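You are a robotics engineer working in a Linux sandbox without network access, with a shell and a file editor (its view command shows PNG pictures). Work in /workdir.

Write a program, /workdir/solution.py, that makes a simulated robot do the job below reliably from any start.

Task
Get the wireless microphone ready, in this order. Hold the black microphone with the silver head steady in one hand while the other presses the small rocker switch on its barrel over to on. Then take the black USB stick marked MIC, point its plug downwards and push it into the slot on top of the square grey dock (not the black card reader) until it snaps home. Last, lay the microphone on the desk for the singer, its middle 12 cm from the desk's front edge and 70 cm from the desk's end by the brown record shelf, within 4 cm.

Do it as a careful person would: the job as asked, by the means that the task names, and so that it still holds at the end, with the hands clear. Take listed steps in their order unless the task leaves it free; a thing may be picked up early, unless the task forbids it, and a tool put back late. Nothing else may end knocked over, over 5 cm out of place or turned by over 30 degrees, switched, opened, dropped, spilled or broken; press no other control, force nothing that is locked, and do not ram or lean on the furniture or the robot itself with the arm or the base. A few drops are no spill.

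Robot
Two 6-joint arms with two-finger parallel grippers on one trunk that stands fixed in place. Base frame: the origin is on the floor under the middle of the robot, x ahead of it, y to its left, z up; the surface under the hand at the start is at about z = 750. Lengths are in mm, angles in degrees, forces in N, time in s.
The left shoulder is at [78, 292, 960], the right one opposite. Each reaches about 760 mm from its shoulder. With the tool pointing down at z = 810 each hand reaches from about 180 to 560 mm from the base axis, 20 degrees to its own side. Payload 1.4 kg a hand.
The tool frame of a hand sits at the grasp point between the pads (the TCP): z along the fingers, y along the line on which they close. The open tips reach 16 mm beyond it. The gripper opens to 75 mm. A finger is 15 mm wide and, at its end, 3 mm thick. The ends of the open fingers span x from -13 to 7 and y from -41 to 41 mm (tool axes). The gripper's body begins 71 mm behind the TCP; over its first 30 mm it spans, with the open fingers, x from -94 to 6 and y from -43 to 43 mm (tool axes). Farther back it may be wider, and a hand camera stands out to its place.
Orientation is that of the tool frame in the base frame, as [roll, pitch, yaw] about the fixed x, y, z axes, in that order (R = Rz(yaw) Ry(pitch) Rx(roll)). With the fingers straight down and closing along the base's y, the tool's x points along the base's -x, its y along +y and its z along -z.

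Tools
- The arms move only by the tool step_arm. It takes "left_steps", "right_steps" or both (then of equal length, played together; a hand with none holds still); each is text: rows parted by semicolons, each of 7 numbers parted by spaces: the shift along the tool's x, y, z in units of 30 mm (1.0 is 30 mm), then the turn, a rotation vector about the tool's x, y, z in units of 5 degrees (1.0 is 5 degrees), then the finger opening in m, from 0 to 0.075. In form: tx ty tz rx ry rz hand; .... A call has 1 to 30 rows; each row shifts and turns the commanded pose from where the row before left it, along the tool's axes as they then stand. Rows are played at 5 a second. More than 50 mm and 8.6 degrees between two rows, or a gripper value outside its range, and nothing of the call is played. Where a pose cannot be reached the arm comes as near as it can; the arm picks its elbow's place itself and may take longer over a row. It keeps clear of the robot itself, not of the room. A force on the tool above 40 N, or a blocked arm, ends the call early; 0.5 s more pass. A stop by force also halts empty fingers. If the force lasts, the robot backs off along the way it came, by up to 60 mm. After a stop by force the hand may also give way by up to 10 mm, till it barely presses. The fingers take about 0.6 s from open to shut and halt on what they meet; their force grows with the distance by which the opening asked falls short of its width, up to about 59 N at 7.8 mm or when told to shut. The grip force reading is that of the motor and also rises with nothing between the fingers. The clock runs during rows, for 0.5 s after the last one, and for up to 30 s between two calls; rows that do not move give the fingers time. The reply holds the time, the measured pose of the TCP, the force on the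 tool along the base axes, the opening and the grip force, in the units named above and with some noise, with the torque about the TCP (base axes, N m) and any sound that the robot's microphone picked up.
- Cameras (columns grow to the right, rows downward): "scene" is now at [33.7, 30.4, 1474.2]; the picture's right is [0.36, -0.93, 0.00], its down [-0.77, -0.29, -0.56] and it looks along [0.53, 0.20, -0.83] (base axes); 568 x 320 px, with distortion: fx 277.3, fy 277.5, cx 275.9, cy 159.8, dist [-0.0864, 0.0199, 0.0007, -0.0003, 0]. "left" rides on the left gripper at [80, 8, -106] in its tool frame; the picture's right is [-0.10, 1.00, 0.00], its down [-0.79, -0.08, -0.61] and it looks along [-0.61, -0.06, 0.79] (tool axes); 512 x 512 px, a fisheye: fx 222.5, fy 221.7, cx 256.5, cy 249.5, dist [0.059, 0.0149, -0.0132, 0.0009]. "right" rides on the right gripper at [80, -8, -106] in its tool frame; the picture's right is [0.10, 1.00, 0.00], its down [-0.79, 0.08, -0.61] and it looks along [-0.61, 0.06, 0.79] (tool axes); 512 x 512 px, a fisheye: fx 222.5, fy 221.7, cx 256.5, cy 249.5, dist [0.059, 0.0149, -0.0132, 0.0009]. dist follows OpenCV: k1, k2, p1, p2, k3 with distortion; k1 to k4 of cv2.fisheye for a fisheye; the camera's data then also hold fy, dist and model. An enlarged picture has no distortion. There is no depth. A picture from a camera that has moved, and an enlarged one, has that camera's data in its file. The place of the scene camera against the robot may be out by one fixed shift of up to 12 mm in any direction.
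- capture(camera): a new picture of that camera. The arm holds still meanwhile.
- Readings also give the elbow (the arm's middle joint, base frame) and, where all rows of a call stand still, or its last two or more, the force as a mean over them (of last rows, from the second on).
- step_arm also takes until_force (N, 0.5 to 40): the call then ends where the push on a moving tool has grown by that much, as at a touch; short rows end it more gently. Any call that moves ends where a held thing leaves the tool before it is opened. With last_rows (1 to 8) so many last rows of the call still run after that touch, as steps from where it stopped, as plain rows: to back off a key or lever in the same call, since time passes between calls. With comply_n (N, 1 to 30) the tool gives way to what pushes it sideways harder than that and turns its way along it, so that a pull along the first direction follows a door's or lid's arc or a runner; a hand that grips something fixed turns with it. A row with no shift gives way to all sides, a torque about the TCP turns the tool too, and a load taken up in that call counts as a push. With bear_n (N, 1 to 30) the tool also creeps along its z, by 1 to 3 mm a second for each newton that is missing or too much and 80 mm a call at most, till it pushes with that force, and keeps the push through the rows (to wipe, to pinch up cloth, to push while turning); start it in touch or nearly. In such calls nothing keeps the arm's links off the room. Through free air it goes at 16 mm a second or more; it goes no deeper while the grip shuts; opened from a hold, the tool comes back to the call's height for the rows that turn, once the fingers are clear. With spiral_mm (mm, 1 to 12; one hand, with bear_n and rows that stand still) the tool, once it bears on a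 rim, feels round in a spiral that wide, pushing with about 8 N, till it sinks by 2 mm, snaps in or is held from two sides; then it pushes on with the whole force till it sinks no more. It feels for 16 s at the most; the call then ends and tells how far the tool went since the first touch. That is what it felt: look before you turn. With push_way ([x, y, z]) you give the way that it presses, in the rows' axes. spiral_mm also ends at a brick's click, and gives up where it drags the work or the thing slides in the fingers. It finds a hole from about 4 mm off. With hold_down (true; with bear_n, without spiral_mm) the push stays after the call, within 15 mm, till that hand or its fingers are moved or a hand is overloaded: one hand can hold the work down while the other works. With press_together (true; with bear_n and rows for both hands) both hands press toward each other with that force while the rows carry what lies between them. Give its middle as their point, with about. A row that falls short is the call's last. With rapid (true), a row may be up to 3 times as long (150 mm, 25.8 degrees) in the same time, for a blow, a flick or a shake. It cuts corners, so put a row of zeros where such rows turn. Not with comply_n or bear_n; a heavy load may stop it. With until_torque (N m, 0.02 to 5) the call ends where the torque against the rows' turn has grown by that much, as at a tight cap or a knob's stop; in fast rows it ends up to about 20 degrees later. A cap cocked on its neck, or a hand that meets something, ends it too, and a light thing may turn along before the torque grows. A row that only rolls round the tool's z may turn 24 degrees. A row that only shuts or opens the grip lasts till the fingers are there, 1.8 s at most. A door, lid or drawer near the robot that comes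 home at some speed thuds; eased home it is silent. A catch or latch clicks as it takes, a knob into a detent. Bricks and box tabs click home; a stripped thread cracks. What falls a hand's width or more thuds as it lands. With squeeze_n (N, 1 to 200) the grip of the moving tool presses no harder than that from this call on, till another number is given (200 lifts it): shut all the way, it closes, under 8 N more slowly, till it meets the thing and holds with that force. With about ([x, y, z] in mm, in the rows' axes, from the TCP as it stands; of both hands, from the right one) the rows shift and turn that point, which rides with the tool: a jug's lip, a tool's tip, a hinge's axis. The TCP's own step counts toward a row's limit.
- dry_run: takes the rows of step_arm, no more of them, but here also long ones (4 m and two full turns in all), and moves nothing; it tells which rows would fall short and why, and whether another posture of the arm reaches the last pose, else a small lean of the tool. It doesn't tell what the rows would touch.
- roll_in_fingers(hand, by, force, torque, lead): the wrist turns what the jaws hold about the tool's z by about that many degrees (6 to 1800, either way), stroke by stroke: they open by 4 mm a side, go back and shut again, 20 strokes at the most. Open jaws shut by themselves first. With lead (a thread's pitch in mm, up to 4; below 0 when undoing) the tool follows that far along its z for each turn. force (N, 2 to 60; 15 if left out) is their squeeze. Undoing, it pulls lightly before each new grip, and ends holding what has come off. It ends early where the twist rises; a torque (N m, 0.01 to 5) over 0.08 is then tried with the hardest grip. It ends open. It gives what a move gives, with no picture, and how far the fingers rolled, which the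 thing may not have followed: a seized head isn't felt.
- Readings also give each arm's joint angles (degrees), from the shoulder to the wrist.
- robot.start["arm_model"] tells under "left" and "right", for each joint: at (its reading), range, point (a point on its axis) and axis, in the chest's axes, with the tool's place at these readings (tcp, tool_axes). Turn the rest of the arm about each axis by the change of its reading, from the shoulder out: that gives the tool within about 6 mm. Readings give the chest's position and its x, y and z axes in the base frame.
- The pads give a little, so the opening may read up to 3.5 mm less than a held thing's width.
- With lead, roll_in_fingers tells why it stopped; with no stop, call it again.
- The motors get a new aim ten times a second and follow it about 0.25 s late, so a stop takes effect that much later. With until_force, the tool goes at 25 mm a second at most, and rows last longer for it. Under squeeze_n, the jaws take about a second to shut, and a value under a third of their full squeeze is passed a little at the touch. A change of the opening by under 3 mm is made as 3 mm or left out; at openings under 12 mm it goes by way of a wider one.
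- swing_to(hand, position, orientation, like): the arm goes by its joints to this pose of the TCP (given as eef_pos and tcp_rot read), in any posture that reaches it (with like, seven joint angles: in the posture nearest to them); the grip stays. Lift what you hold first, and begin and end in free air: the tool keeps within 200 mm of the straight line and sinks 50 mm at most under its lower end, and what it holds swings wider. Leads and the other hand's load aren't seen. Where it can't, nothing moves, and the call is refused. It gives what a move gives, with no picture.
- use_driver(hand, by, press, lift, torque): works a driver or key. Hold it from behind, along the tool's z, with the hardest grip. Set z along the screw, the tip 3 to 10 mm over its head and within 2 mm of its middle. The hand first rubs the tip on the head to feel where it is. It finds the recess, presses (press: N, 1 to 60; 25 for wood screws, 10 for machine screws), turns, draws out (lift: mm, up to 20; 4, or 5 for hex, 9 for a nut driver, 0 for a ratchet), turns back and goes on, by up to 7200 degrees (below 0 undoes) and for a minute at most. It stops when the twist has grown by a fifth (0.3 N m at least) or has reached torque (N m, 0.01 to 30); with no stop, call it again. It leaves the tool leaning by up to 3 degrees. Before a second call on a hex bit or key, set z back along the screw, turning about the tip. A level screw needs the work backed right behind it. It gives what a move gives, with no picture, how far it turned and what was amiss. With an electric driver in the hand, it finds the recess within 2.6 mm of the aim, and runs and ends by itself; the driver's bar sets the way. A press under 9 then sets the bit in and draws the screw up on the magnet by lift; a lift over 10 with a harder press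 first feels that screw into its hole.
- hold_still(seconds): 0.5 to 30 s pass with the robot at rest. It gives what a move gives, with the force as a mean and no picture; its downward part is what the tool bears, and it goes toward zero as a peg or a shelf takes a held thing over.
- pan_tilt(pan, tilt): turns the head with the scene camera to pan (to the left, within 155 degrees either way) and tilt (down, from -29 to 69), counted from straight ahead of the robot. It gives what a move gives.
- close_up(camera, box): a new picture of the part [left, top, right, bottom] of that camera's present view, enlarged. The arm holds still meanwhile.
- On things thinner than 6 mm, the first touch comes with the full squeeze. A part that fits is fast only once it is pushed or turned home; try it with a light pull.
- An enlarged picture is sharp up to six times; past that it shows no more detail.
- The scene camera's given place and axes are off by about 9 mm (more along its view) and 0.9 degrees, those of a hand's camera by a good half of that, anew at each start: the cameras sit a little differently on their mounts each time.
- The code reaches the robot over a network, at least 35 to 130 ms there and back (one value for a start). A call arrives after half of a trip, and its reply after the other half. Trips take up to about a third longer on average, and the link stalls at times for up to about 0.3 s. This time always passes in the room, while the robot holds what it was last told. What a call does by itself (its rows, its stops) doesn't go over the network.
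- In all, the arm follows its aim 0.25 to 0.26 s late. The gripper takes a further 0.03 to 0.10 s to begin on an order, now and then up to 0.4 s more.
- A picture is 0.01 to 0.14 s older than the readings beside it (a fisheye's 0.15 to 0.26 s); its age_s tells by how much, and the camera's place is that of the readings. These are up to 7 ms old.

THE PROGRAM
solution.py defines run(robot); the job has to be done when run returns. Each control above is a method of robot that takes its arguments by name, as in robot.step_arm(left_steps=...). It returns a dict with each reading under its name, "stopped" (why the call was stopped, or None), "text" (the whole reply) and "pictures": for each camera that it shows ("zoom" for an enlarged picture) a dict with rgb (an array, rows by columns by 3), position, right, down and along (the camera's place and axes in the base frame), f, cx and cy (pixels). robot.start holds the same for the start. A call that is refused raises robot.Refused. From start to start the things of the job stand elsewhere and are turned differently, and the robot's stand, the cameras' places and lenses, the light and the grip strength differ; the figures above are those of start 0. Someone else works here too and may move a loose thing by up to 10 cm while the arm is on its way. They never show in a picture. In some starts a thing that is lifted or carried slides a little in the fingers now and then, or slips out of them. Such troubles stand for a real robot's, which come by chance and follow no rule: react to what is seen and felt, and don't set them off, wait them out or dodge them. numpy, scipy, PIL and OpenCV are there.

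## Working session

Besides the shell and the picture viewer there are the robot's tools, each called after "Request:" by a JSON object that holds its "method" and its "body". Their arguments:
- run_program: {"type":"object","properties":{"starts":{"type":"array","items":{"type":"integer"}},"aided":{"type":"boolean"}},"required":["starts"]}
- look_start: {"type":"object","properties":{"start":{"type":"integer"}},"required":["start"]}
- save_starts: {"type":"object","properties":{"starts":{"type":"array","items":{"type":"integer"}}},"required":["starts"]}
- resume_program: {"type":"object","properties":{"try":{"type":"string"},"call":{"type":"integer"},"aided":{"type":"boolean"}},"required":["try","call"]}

Start 0 reads:
t: 0.0
left_eef_pos: [276.9, 186.3, 1032.6]
left_tcp_rot: [-179.6, 0.0, 180.0]
left_ft_force: [0.0, -0.2, -0.2]
left_moment: [-0.04, -0.02, 0.01]
left_opening: 75.0
left_finger_force: 0.1
left_joint angles: [23.3, 3.6, 0.0, 88.9, 87.4, 89.6, 23.3]
left_elbow: [93.9, 285.0, 1223.0]
right_eef_pos: [397.3, -300.9, 884.7]
right_tcp_rot: [179.7, 0.1, -180.0]
right_ft_force: [0.2, -0.4, -0.3]
right_moment: [-0.03, 0.01, 0.02]
right_opening: 75.0
right_finger_force: 0.0
right_joint angles: [-0.2, 26.7, 0.0, 93.3, 59.9, 89.7, -0.3]
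right_elbow: [199.0, -300.9, 1196.0]
chest position: [-0.1, 0.2, 960.0]
chest axes: [[1.0, 0.0, 0.0], [0.0, 1.0, 0.0], [0.0, 0.0, 1.0]]
head pan, tilt: [20.8, 55.7]
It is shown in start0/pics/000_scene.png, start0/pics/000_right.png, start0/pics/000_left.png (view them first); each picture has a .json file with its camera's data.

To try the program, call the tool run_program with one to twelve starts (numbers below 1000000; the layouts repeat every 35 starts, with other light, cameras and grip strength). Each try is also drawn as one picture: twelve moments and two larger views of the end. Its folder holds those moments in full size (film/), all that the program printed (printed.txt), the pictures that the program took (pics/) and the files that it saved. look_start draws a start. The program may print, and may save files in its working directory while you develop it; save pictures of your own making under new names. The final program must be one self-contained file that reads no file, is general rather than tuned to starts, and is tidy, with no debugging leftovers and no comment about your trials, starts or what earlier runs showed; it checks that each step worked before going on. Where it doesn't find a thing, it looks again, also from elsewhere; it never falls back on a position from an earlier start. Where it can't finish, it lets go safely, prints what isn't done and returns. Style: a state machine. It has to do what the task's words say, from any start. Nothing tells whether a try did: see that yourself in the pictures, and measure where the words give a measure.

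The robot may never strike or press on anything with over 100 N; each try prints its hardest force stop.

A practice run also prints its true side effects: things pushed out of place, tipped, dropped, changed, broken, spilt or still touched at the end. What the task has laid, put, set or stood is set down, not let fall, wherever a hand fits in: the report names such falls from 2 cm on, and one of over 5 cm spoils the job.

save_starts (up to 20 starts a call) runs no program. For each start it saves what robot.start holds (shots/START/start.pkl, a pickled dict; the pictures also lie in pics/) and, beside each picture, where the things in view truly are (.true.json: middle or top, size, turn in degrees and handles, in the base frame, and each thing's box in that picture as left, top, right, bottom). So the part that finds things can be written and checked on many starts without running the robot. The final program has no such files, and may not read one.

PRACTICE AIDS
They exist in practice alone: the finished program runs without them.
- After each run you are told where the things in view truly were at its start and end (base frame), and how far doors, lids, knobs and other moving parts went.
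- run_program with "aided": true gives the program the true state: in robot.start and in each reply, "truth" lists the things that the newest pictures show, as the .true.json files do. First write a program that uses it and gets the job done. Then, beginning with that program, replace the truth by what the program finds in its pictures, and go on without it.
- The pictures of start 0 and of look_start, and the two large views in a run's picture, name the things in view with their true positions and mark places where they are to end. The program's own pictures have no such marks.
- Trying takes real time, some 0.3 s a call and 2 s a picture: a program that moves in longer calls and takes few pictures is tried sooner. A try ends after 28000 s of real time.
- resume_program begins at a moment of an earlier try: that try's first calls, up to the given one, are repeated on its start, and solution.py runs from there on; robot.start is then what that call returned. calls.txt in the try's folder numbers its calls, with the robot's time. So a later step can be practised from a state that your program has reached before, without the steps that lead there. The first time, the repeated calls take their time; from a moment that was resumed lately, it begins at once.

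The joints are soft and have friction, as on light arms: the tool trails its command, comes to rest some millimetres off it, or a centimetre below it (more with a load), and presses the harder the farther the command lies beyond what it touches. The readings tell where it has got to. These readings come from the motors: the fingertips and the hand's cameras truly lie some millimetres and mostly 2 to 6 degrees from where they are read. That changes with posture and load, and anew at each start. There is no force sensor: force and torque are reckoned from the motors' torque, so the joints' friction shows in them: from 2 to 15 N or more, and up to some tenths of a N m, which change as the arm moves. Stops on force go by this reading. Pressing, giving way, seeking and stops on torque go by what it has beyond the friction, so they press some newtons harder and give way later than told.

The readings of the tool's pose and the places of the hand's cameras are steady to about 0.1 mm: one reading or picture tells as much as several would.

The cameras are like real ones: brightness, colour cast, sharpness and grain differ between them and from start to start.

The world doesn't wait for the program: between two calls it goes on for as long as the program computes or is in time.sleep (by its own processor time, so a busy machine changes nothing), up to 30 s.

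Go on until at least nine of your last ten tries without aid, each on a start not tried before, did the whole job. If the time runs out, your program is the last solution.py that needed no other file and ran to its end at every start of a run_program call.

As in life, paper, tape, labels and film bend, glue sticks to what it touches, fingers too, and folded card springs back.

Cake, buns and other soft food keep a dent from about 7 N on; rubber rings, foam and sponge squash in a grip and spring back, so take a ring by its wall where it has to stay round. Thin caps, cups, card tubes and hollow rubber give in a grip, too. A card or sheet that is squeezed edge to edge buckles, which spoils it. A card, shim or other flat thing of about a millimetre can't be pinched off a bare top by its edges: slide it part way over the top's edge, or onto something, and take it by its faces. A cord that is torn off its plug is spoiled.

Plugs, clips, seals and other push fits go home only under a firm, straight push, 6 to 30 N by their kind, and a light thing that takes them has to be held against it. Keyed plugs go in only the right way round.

```bash
cd /workdir; ls -laR . | head -50; for f in start0/pics/*.json; do echo $f; cat $f; echo; done; nproc; free -g; python3 -c "import cv2, numpy, scipy; print(cv2.__version__, numpy.__version__, scipy.__version__)"; pip list 2>/dev/null | head -80
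```

```text
.:
total 16
drwxr-xr-x  4 agent agent 4096 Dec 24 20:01 .
drwxr-xr-x 22 root  root  4096 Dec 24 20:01 ..
drwxr-xr-x  2 agent agent 4096 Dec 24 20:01 pics
drwxr-xr-x  3 agent agent 4096 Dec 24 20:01 start0

./pics:
total 8
drwxr-xr-x 2 agent agent 4096 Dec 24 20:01 .
drwxr-xr-x 4 agent agent 4096 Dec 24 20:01 ..

./start0:
total 12
drwxr-xr-x 3 agent agent 4096 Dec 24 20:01 .
drwxr-xr-x 4 agent agent 4096 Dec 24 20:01 ..
drwxr-xr-x 2 agent agent 4096 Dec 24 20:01 pics

./start0/pics:
total 1052
drwxr-xr-x 2 agent agent   4096 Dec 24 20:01 .
drwxr-xr-x 3 agent agent   4096 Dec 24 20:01 ..
-rw-r--r-- 1 agent agent    272 Jan  1  1970 000_left.json
-rw-r--r-- 1 agent agent 357737 Jan  1  1970 000_left.png
-rw-r--r-- 1 agent agent    271 Jan  1  1970 000_right.json
-rw-r--r-- 1 agent agent 402235 Jan  1  1970 000_right.png
-rw-r--r-- 1 agent agent    271 Jan  1  1970 000_scene.json
-rw-r--r-- 1 agent agent 289463 Jan  1  1970 000_scene.png
start0/pics/000_left.json
{"position": [197.8, 194.6, 1138.6], "right": [0.0971, 0.9953, -0.0053], "down": [0.787, -0.0734, 0.6126], "along": [0.6093, -0.0637, -0.7904], "f": 222.5, "cx": 256.5, "cy": 249.5, "fy": 221.7, "dist": [0.059, 0.0149, -0.0132, 0.0009], "model": "fisheye", "age_s": 0.236}
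start0/pics/000_right.json
{"position": [317.4, -309.0, 991.2], "right": [-0.0982, 0.9952, 0.0065], "down": [0.7857, 0.0736, 0.6142], "along": [0.6107, 0.0654, -0.7891], "f": 222.5, "cx": 256.5, "cy": 249.5, "fy": 221.7, "dist": [0.059, 0.0149, -0.0132, 0.0009], "model": "fisheye", "age_s": 0.252}
start0/pics/000_scene.json
{"position": [33.7, 30.4, 1474.2], "right": [0.3558, -0.9346, 0.0], "down": [-0.7724, -0.294, -0.563], "along": [0.5261, 0.2003, -0.8265], "f": 277.3, "cx": 275.9, "cy": 159.8, "fy": 277.5, "dist": [-0.0864, 0.0199, 0.0007, -0.0003, 0], "model": "radial", "age_s": 0.022}
2
               total        used        free      shared  buff/cache   available
Mem:               3           0           3           0           0           3
Swap:              0           0           0
4.12.0 2.3.5 1.16.1
```

View /workdir/start0/pics/000_scene.png

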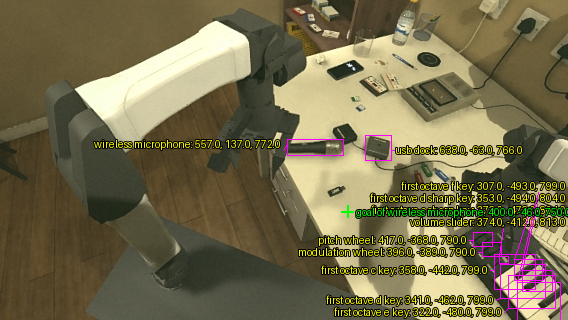

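View /workdir/start0/pics/000_right.png

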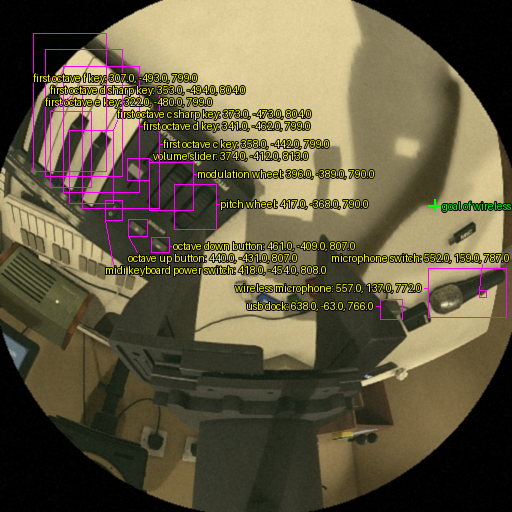

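View /workdir/start0/pics/000_left.png

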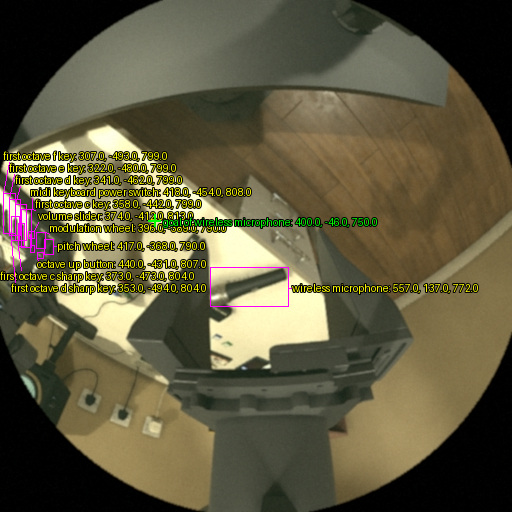

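Request:
{"method": "save_starts", "body": {"starts": [0,1,2,3,4,5,6,7,8,9,10,11,12,13,14,15,16,17,18,19]}}

```text
shots/0: start.pkl, pics/000_scene.true.json, pics/000_right.true.json, pics/000_left.true.json
shots/1: start.pkl, pics/000_scene.true.json, pics/000_right.true.json, pics/000_left.true.json
shots/2: start.pkl, pics/000_scene.true.json, pics/000_right.true.json, pics/000_left.true.json
shots/3: start.pkl, pics/000_scene.true.json, pics/000_right.true.json, pics/000_left.true.json
shots/4: start.pkl, pics/000_scene.true.json, pics/000_right.true.json, pics/000_left.true.json
shots/5: start.pkl, pics/000_scene.true.json, pics/000_right.true.json, pics/000_left.true.json
shots/6: start.pkl, pics/000_scene.true.json, pics/000_right.true.json, pics/000_left.true.json
shots/7: start.pkl, pics/000_scene.true.json, pics/000_right.true.json, pics/000_left.true.json
shots/8: start.pkl, pics/000_scene.true.json, pics/000_right.true.json, pics/000_left.true.json
shots/9: start.pkl, pics/000_scene.true.json, pics/000_right.true.json, pics/000_left.true.json
shots/10: start.pkl, pics/000_scene.true.json, pics/000_right.true.json, pics/000_left.true.json
shots/11: start.pkl, pics/000_scene.true.json, pics/000_right.true.json, pics/000_left.true.json
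shots/12: start.pkl, pics/000_scene.true.json, pics/000_right.true.json, pics/000_left.true.json
shots/13: start.pkl, pics/000_scene.true.json, pics/000_right.true.json, pics/000_left.true.json
shots/14: start.pkl, pics/000_scene.true.json, pics/000_right.true.json, pics/000_left.true.json
shots/15: start.pkl, pics/000_scene.true.json, pics/000_right.true.json, pics/000_left.true.json
shots/16: start.pkl, pics/000_scene.true.json, pics/000_right.true.json, pics/000_left.true.json
shots/17: start.pkl, pics/000_scene.true.json, pics/000_right.true.json, pics/000_left.true.json
shots/18: start.pkl, pics/000_scene.true.json, pics/000_right.true.json, pics/000_left.true.json
shots/19: start.pkl, pics/000_scene.true.json, pics/000_right.true.json, pics/000_left.true.json
```

Request:
{"method": "look_start", "body": {"start": 1}}

```text
t: 0.0
left_eef_pos: [305.0, 157.4, 1029.3]
left_tcp_rot: [-178.7, 3.2, -180.0]
left_ft_force: [0.5, 0.3, -0.1]
left_moment: [-0.02, -0.04, 0.0]
left_opening: 75.0
left_finger_force: 0.1
left_joint angles: [26.4, 8.8, 0.0, 83.4, 84.3, 90.3, 26.4]
left_elbow: [114.1, 273.1, 1221.1]
right_eef_pos: [397.8, -299.3, 884.3]
right_tcp_rot: [-179.6, 0.1, -179.4]
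right_ft_force: [0.7, -0.2, -0.3]
right_moment: [-0.02, 0.01, 0.03]
right_opening: 75.0
right_finger_force: 0.1
right_joint angles: [0.3, 26.8, 0.0, 93.3, 59.8, 90.4, -0.3]
right_elbow: [199.2, -299.0, 1196.0]
chest position: [0.1, 0.1, 960.1]
chest axes: [[1.0, 0.0, 0.0], [0.0, 1.0, 0.0], [0.0, 0.0, 1.0]]
head pan, tilt: [-17.0, 54.8]
pictures: runs/002_start1/pics/000_scene.png, runs/002_start1/pics/000_right.png, runs/002_start1/pics/000_left.png
```

```bash
cd /workdir; ls -R shots/0; python3 - <<'E'
import pickle, json
d=pickle.load(open('shots/0/start.pkl','rb'))
for k,v in d.items():
    if k=='pictures':
        for c,p in v.items():
            print(c,{kk:(vv if kk!='rgb' else vv.shape) for kk,vv in p.items()})
    else: print(k,':',v)
E
cat shots/0/pics/000_scene.true.json
```

```text
shots/0:
pics
start.pkl

shots/0/pics:
000_left.json
000_left.png
000_left.true.json
000_right.json
000_right.png
000_right.true.json
000_scene.json
000_scene.png
000_scene.true.json
stopped : None
text : t: 0.0
left_eef_pos: [276.9, 186.3, 1032.6]
left_tcp_rot: [-179.6, 0.0, 180.0]
left_ft_force: [0.0, -0.2, -0.2]
left_moment: [-0.04, -0.02, 0.01]
left_opening: 75.0
left_finger_force: 0.1
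left_joint angles: [23.3, 3.6, 0.0, 88.9, 87.4, 89.6, 23.3]
left_elbow: [93.9, 285.0, 1223.0]
right_eef_pos: [397.3, -300.9, 884.7]
right_tcp_rot: [179.7, 0.1, -180.0]
right_ft_force: [0.2, -0.4, -0.3]
right_moment: [-0.03, 0.01, 0.02]
right_opening: 75.0
right_finger_force: 0.0
right_joint angles: [-0.2, 26.7, 0.0, 93.3, 59.9, 89.7, -0.3]
right_elbow: [199.0, -300.9, 1196.0]
chest position: [-0.1, 0.2, 960.0]
chest axes: [[1.0, 0.0, 0.0], [0.0, 1.0, 0.0], [0.0, 0.0, 1.0]]
head pan, tilt: [20.8, 55.7]
t : 0.0
left_eef_pos : [276.9, 186.3, 1032.6]
left_tcp_rot : [-179.6, 0.0, 180.0]
left_ft_force : [0.0, -0.2, -0.2]
left_moment : [-0.04, -0.02, 0.01]
left_opening : 75.0
left_finger_force : 0.1
left_joint angles : [23.3, 3.6, 0.0, 88.9, 87.4, 89.6, 23.3]
left_elbow : [93.9, 285.0, 1223.0]
right_eef_pos : [397.3, -300.9, 884.7]
right_tcp_rot : [179.7, 0.1, -180.0]
right_ft_force : [0.2, -0.4, -0.3]
right_moment : [-0.03, 0.01, 0.02]
right_opening : 75.0
right_finger_force : 0.0
right_joint angles : [-0.2, 26.7, 0.0, 93.3, 59.9, 89.7, -0.3]
right_elbow : [199.0, -300.9, 1196.0]
chest position : [-0.1, 0.2, 960.0]
chest axes : [[1.0, 0.0, 0.0], [0.0, 1.0, 0.0], [0.0, 0.0, 1.0]]
head pan, tilt : [20.8, 55.7]
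scene {'position': array([  33.7,   30.4, 1474.2]), 'right': array([ 0.3558, -0.9346,  0.    ]), 'down': array([-0.7724, -0.294 , -0.563 ]), 'along': array([ 0.5261,  0.2003, -0.8265]), 'f': 277.3, 'cx': 275.9, 'cy': 159.8, 'fy': 277.5, 'dist': array([-0.0864,  0.0199,  0.0007, -0.0003,  0.    ]), 'model': 'radial', 'age_s': 0.022, 'rgb': (320, 568, 3)}
right {'position': array([ 317.4, -309. ,  991.2]), 'right': array([-0.0982,  0.9952,  0.0065]), 'down': array([0.7857, 0.0736, 0.6142]), 'along': array([ 0.6107,  0.0654, -0.7891]), 'f': 222.5, 'cx': 256.5, 'cy': 249.5, 'fy': 221.7, 'dist': array([ 0.059 ,  0.0149, -0.0132,  0.0009]), 'model': 'fisheye', 'age_s': 0.252, 'rgb': (512, 512, 3)}
left {'position': array([ 197.8,  194.6, 1138.6]), 'right': array([ 0.0971,  0.9953, -0.0053]), 'down': array([ 0.787 , -0.0734,  0.6126]), 'along': array([ 0.6093, -0.0637, -0.7904]), 'f': 222.5, 'cx': 256.5, 'cy': 249.5, 'fy': 221.7, 'dist': array([ 0.059 ,  0.0149, -0.0132,  0.0009]), 'model': 'fisheye', 'age_s': 0.236, 'rgb': (512, 512, 3)}
arm_model : {'left': {'at': [23.31, 3.62, 0.0, 88.86, 87.37, 89.62, 23.31], 'range': [[-148.0, 173.0], [-88.0, 118.0], [0.0, 0.0], [2.0, 175.0], [-88.0, 88.0], [2.0, 178.0], [-118.0, 118.0]], 'point': [[60.0, 300.0, -40.9], [78.4, 292.1, 0.0], [78.4, 292.1, 0.0], [93.7, 285.5, 263.5], [320.9, 187.6, 312.8], [357.3, 171.9, 238.9], [321.0, 187.3, 203.5]], 'axis': [[0.0, 0.0, -1.0], [0.3957, 0.9184, 0.0], [0.0, 0.0, 0.0], [0.3957, 0.9184, 0.0], [0.3957, 0.9184, 0.0], [0.9184, -0.3957, 0.0026], [0.0002, 0.0072, 1.0]], 'slides': [False, False, False, False, False, False, False], 'tcp': [277.0, 186.3, 72.5], 'tool_axes': [[-1.0, 0.0, 0.0002], [0.0, 1.0, -0.0072], [-0.0002, -0.0072, -1.0]]}, 'right': {'at': [-0.24, 26.69, 0.0, 93.34, 59.86, 89.72, -0.26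], 'range': [[-148.0, 173.0], [-88.0, 118.0], [0.0, 0.0], [2.0, 175.0], [-88.0, 88.0], [2.0, 178.0], [-118.0, 118.0]], 'point': [[60.0, -300.0, -40.9], [80.0, -300.1, 0.0], [80.0, -300.1, 0.0], [198.6, -300.6, 235.9], [440.7, -301.6, 165.2], [480.3, -301.8, 91.3], [440.9, -301.4, 55.9]], 'axis': [[0.0, 0.0, 1.0], [0.0042, 1.0, 0.0], [0.0, 0.0, 0.0], [0.0042, 1.0, 0.0], [0.0042, 1.0, 0.0], [-1.0, 0.0042, -0.0019], [0.0019, 0.0049, -1.0]], 'slides': [False, False, False, False, False, False, False], 'tcp': [397.2, -300.8, -75.2], 'tool_axes': [[-1.0, -0.0003, -0.0019], [-0.0003, 1.0, 0.0049], [0.0019, 0.0049, -1.0]]}}
{"time_s": 0.0, "things": [{"name": "wireless microphone", "centre": [557.0, 137.0, 772.0], "size": [51.0, 51.0, 196.0], "yaw": -135.0, "tilt": 86, "foot_top_z": [736.0, 808.0], "box": [287, 139, 343, 155]}, {"name": "microphone switch", "centre": [552.0, 159.0, 787.0], "handles": [[554.0, 155.0, 792.0]], "moves": "turns", "axis": [0.93, 0.34, -0.16], "pivot": [552.0, 159.0, 786.0], "now": -10.0, "shut_open": [-10.0, 10.0]}, {"name": "usb dock", "centre": [638.0, -63.0, 766.0], "size": [70.0, 70.0, 28.0], "yaw": 92.0, "tilt": 4, "foot_top_z": [750.0, 783.0], "box": [365, 135, 391, 160]}, {"name": "desk front", "top": [173.0, -315.0, 750.0], "size": [1960.0, 260.0], "yaw": -135.0}, {"name": "pitch wheel", "centre": [417.0, -368.0, 790.0], "handles": [[417.0, -368.0, 819.0]], "moves": "turns", "axis": [0.69, 0.72, 0.0], "pivot": [417.0, -368.0, 790.0], "now": -0.0, "shut_open": [-40.0, 40.0], "box": [473, 232, 492, 246]}, {"name": "modulation wheel", "centre": [396.0, -389.0, 790.0], "handles": [[383.0, -377.0, 812.0]], "moves": "turns", "axis": [0.69, 0.72, 0.0], "pivot": [397.0, -389.0, 790.0], "now": -0.0, "shut_open": [0.0, 80.0], "box": [482, 242, 501, 256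]}, {"name": "volume slider", "centre": [374.0, -412.0, 813.0], "handles": [[374.0, -412.0, 814.0]], "moves": "slides", "axis": [0.72, -0.69, 0.03], "now": 22.0, "shut_open": [0.0, 44.0], "box": [499, 256, 508, 263]}, {"name": "octave down button", "centre": [461.0, -409.0, 807.0], "handles": [[461.0, -409.0, 810.0]], "moves": "slides", "axis": [0.02, -0.02, -1.0], "now": -0.0, "shut_open": [0.0, 2.0]}, {"name": "octave up button", "centre": [440.0, -431.0, 807.0], "handles": [[440.0, -431.0, 810.0]], "moves": "slides", "axis": [0.02, -0.02, -1.0], "now": -0.0, "shut_open": [0.0, 2.0]}, {"name": "first octave c key", "centre": [358.0, -442.0, 799.0], "handles": [[330.0, -418.0, 805.0]], "moves": "turns", "axis": [-0.69, -0.72, 0.0], "pivot": [444.0, -511.0, 799.0], "now": -0.0, "shut_open": [0.0, 3.0], "box": [494, 254, 535, 289]}, {"name": "midi keyboard power switch", "centre": [418.0, -454.0, 808.0], "handles": [[412.0, -449.0, 810.0]], "moves": "turns", "axis": [-0.69, -0.72, 0.0], "pivot": [418.0, -454.0, 807.0], "now": 10.0, "shut_open": [-10.0, 10.0]}, {"name": "first octave d key", "centre": [341.0, -462.0, 799.0], "handles": [[313.0, -436.0, 805.0]], "moves": "turns", "axis": [-0.69, -0.72, 0.0], "pivot": [444.0, -511.0, 799.0], "now": -0.0, "shut_open": [0.0, 3.0], "box": [500, 264, 545, 298]}, {"name": "first octave c sharp key", "centre": [373.0, -473.0, 804.0], "handles": [[357.0, -457.0, 816.0]], "moves": "turns", "axis": [-0.69, -0.72, 0.0], "pivot": [444.0, -511.0, 799.0], "now": -0.0, "shut_open": [0.0, 3.0], "box": [514, 259, 542, 280]}, {"name": "first octave e key", "centre": [322.0, -480.0, 799.0], "handles": [[297.0, -453.0, 805.0]], "moves": "turns", "axis": [-0.69, -0.72, 0.0], "pivot": [444.0, -511.0, 799.0], "now": -0.0, "shut_open": [0.0, 3.0],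 "box": [508, 275, 555, 308]}, {"name": "first octave d sharp key", "centre": [353.0, -494.0, 804.0], "handles": [[337.0, -478.0, 816.0]], "moves": "turns", "axis": [-0.69, -0.72, 0.0], "pivot": [444.0, -511.0, 799.0], "now": -0.0, "shut_open": [0.0, 3.0], "box": [522, 270, 552, 291]}, {"name": "first octave f key", "centre": [307.0, -493.0, 799.0], "handles": [[280.0, -470.0, 805.0]], "moves": "turns", "axis": [-0.69, -0.72, 0.0], "pivot": [444.0, -511.0, 799.0], "now": -0.0, "shut_open": [0.0, 3.0], "box": [517, 282, 560, 320]}]}
```

Request:
{"method": "save_starts", "body": {"starts": [20,21,22,23,24,25,26,27,28,29,30,31,32,33,34]}}

```text
shots/20: start.pkl, pics/000_scene.true.json, pics/000_right.true.json, pics/000_left.true.json
shots/21: start.pkl, pics/000_scene.true.json, pics/000_right.true.json, pics/000_left.true.json
shots/22: start.pkl, pics/000_scene.true.json, pics/000_right.true.json, pics/000_left.true.json
shots/23: start.pkl, pics/000_scene.true.json, pics/000_right.true.json, pics/000_left.true.json
shots/24: start.pkl, pics/000_scene.true.json, pics/000_right.true.json, pics/000_left.true.json
shots/25: start.pkl, pics/000_scene.true.json, pics/000_right.true.json, pics/000_left.true.json
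shots/26: start.pkl, pics/000_scene.true.json, pics/000_right.true.json, pics/000_left.true.json
shots/27: start.pkl, pics/000_scene.true.json, pics/000_right.true.json, pics/000_left.true.json
shots/28: start.pkl, pics/000_scene.true.json, pics/000_right.true.json, pics/000_left.true.json
shots/29: start.pkl, pics/000_scene.true.json, pics/000_right.true.json, pics/000_left.true.json
shots/30: start.pkl, pics/000_scene.true.json, pics/000_right.true.json, pics/000_left.true.json
shots/31: start.pkl, pics/000_scene.true.json, pics/000_right.true.json, pics/000_left.true.json
shots/32: start.pkl, pics/000_scene.true.json, pics/000_right.true.json, pics/000_left.true.json
shots/33: start.pkl, pics/000_scene.true.json, pics/000_right.true.json, pics/000_left.true.json
shots/34: start.pkl, pics/000_scene.true.json, pics/000_right.true.json, pics/000_left.true.json
```

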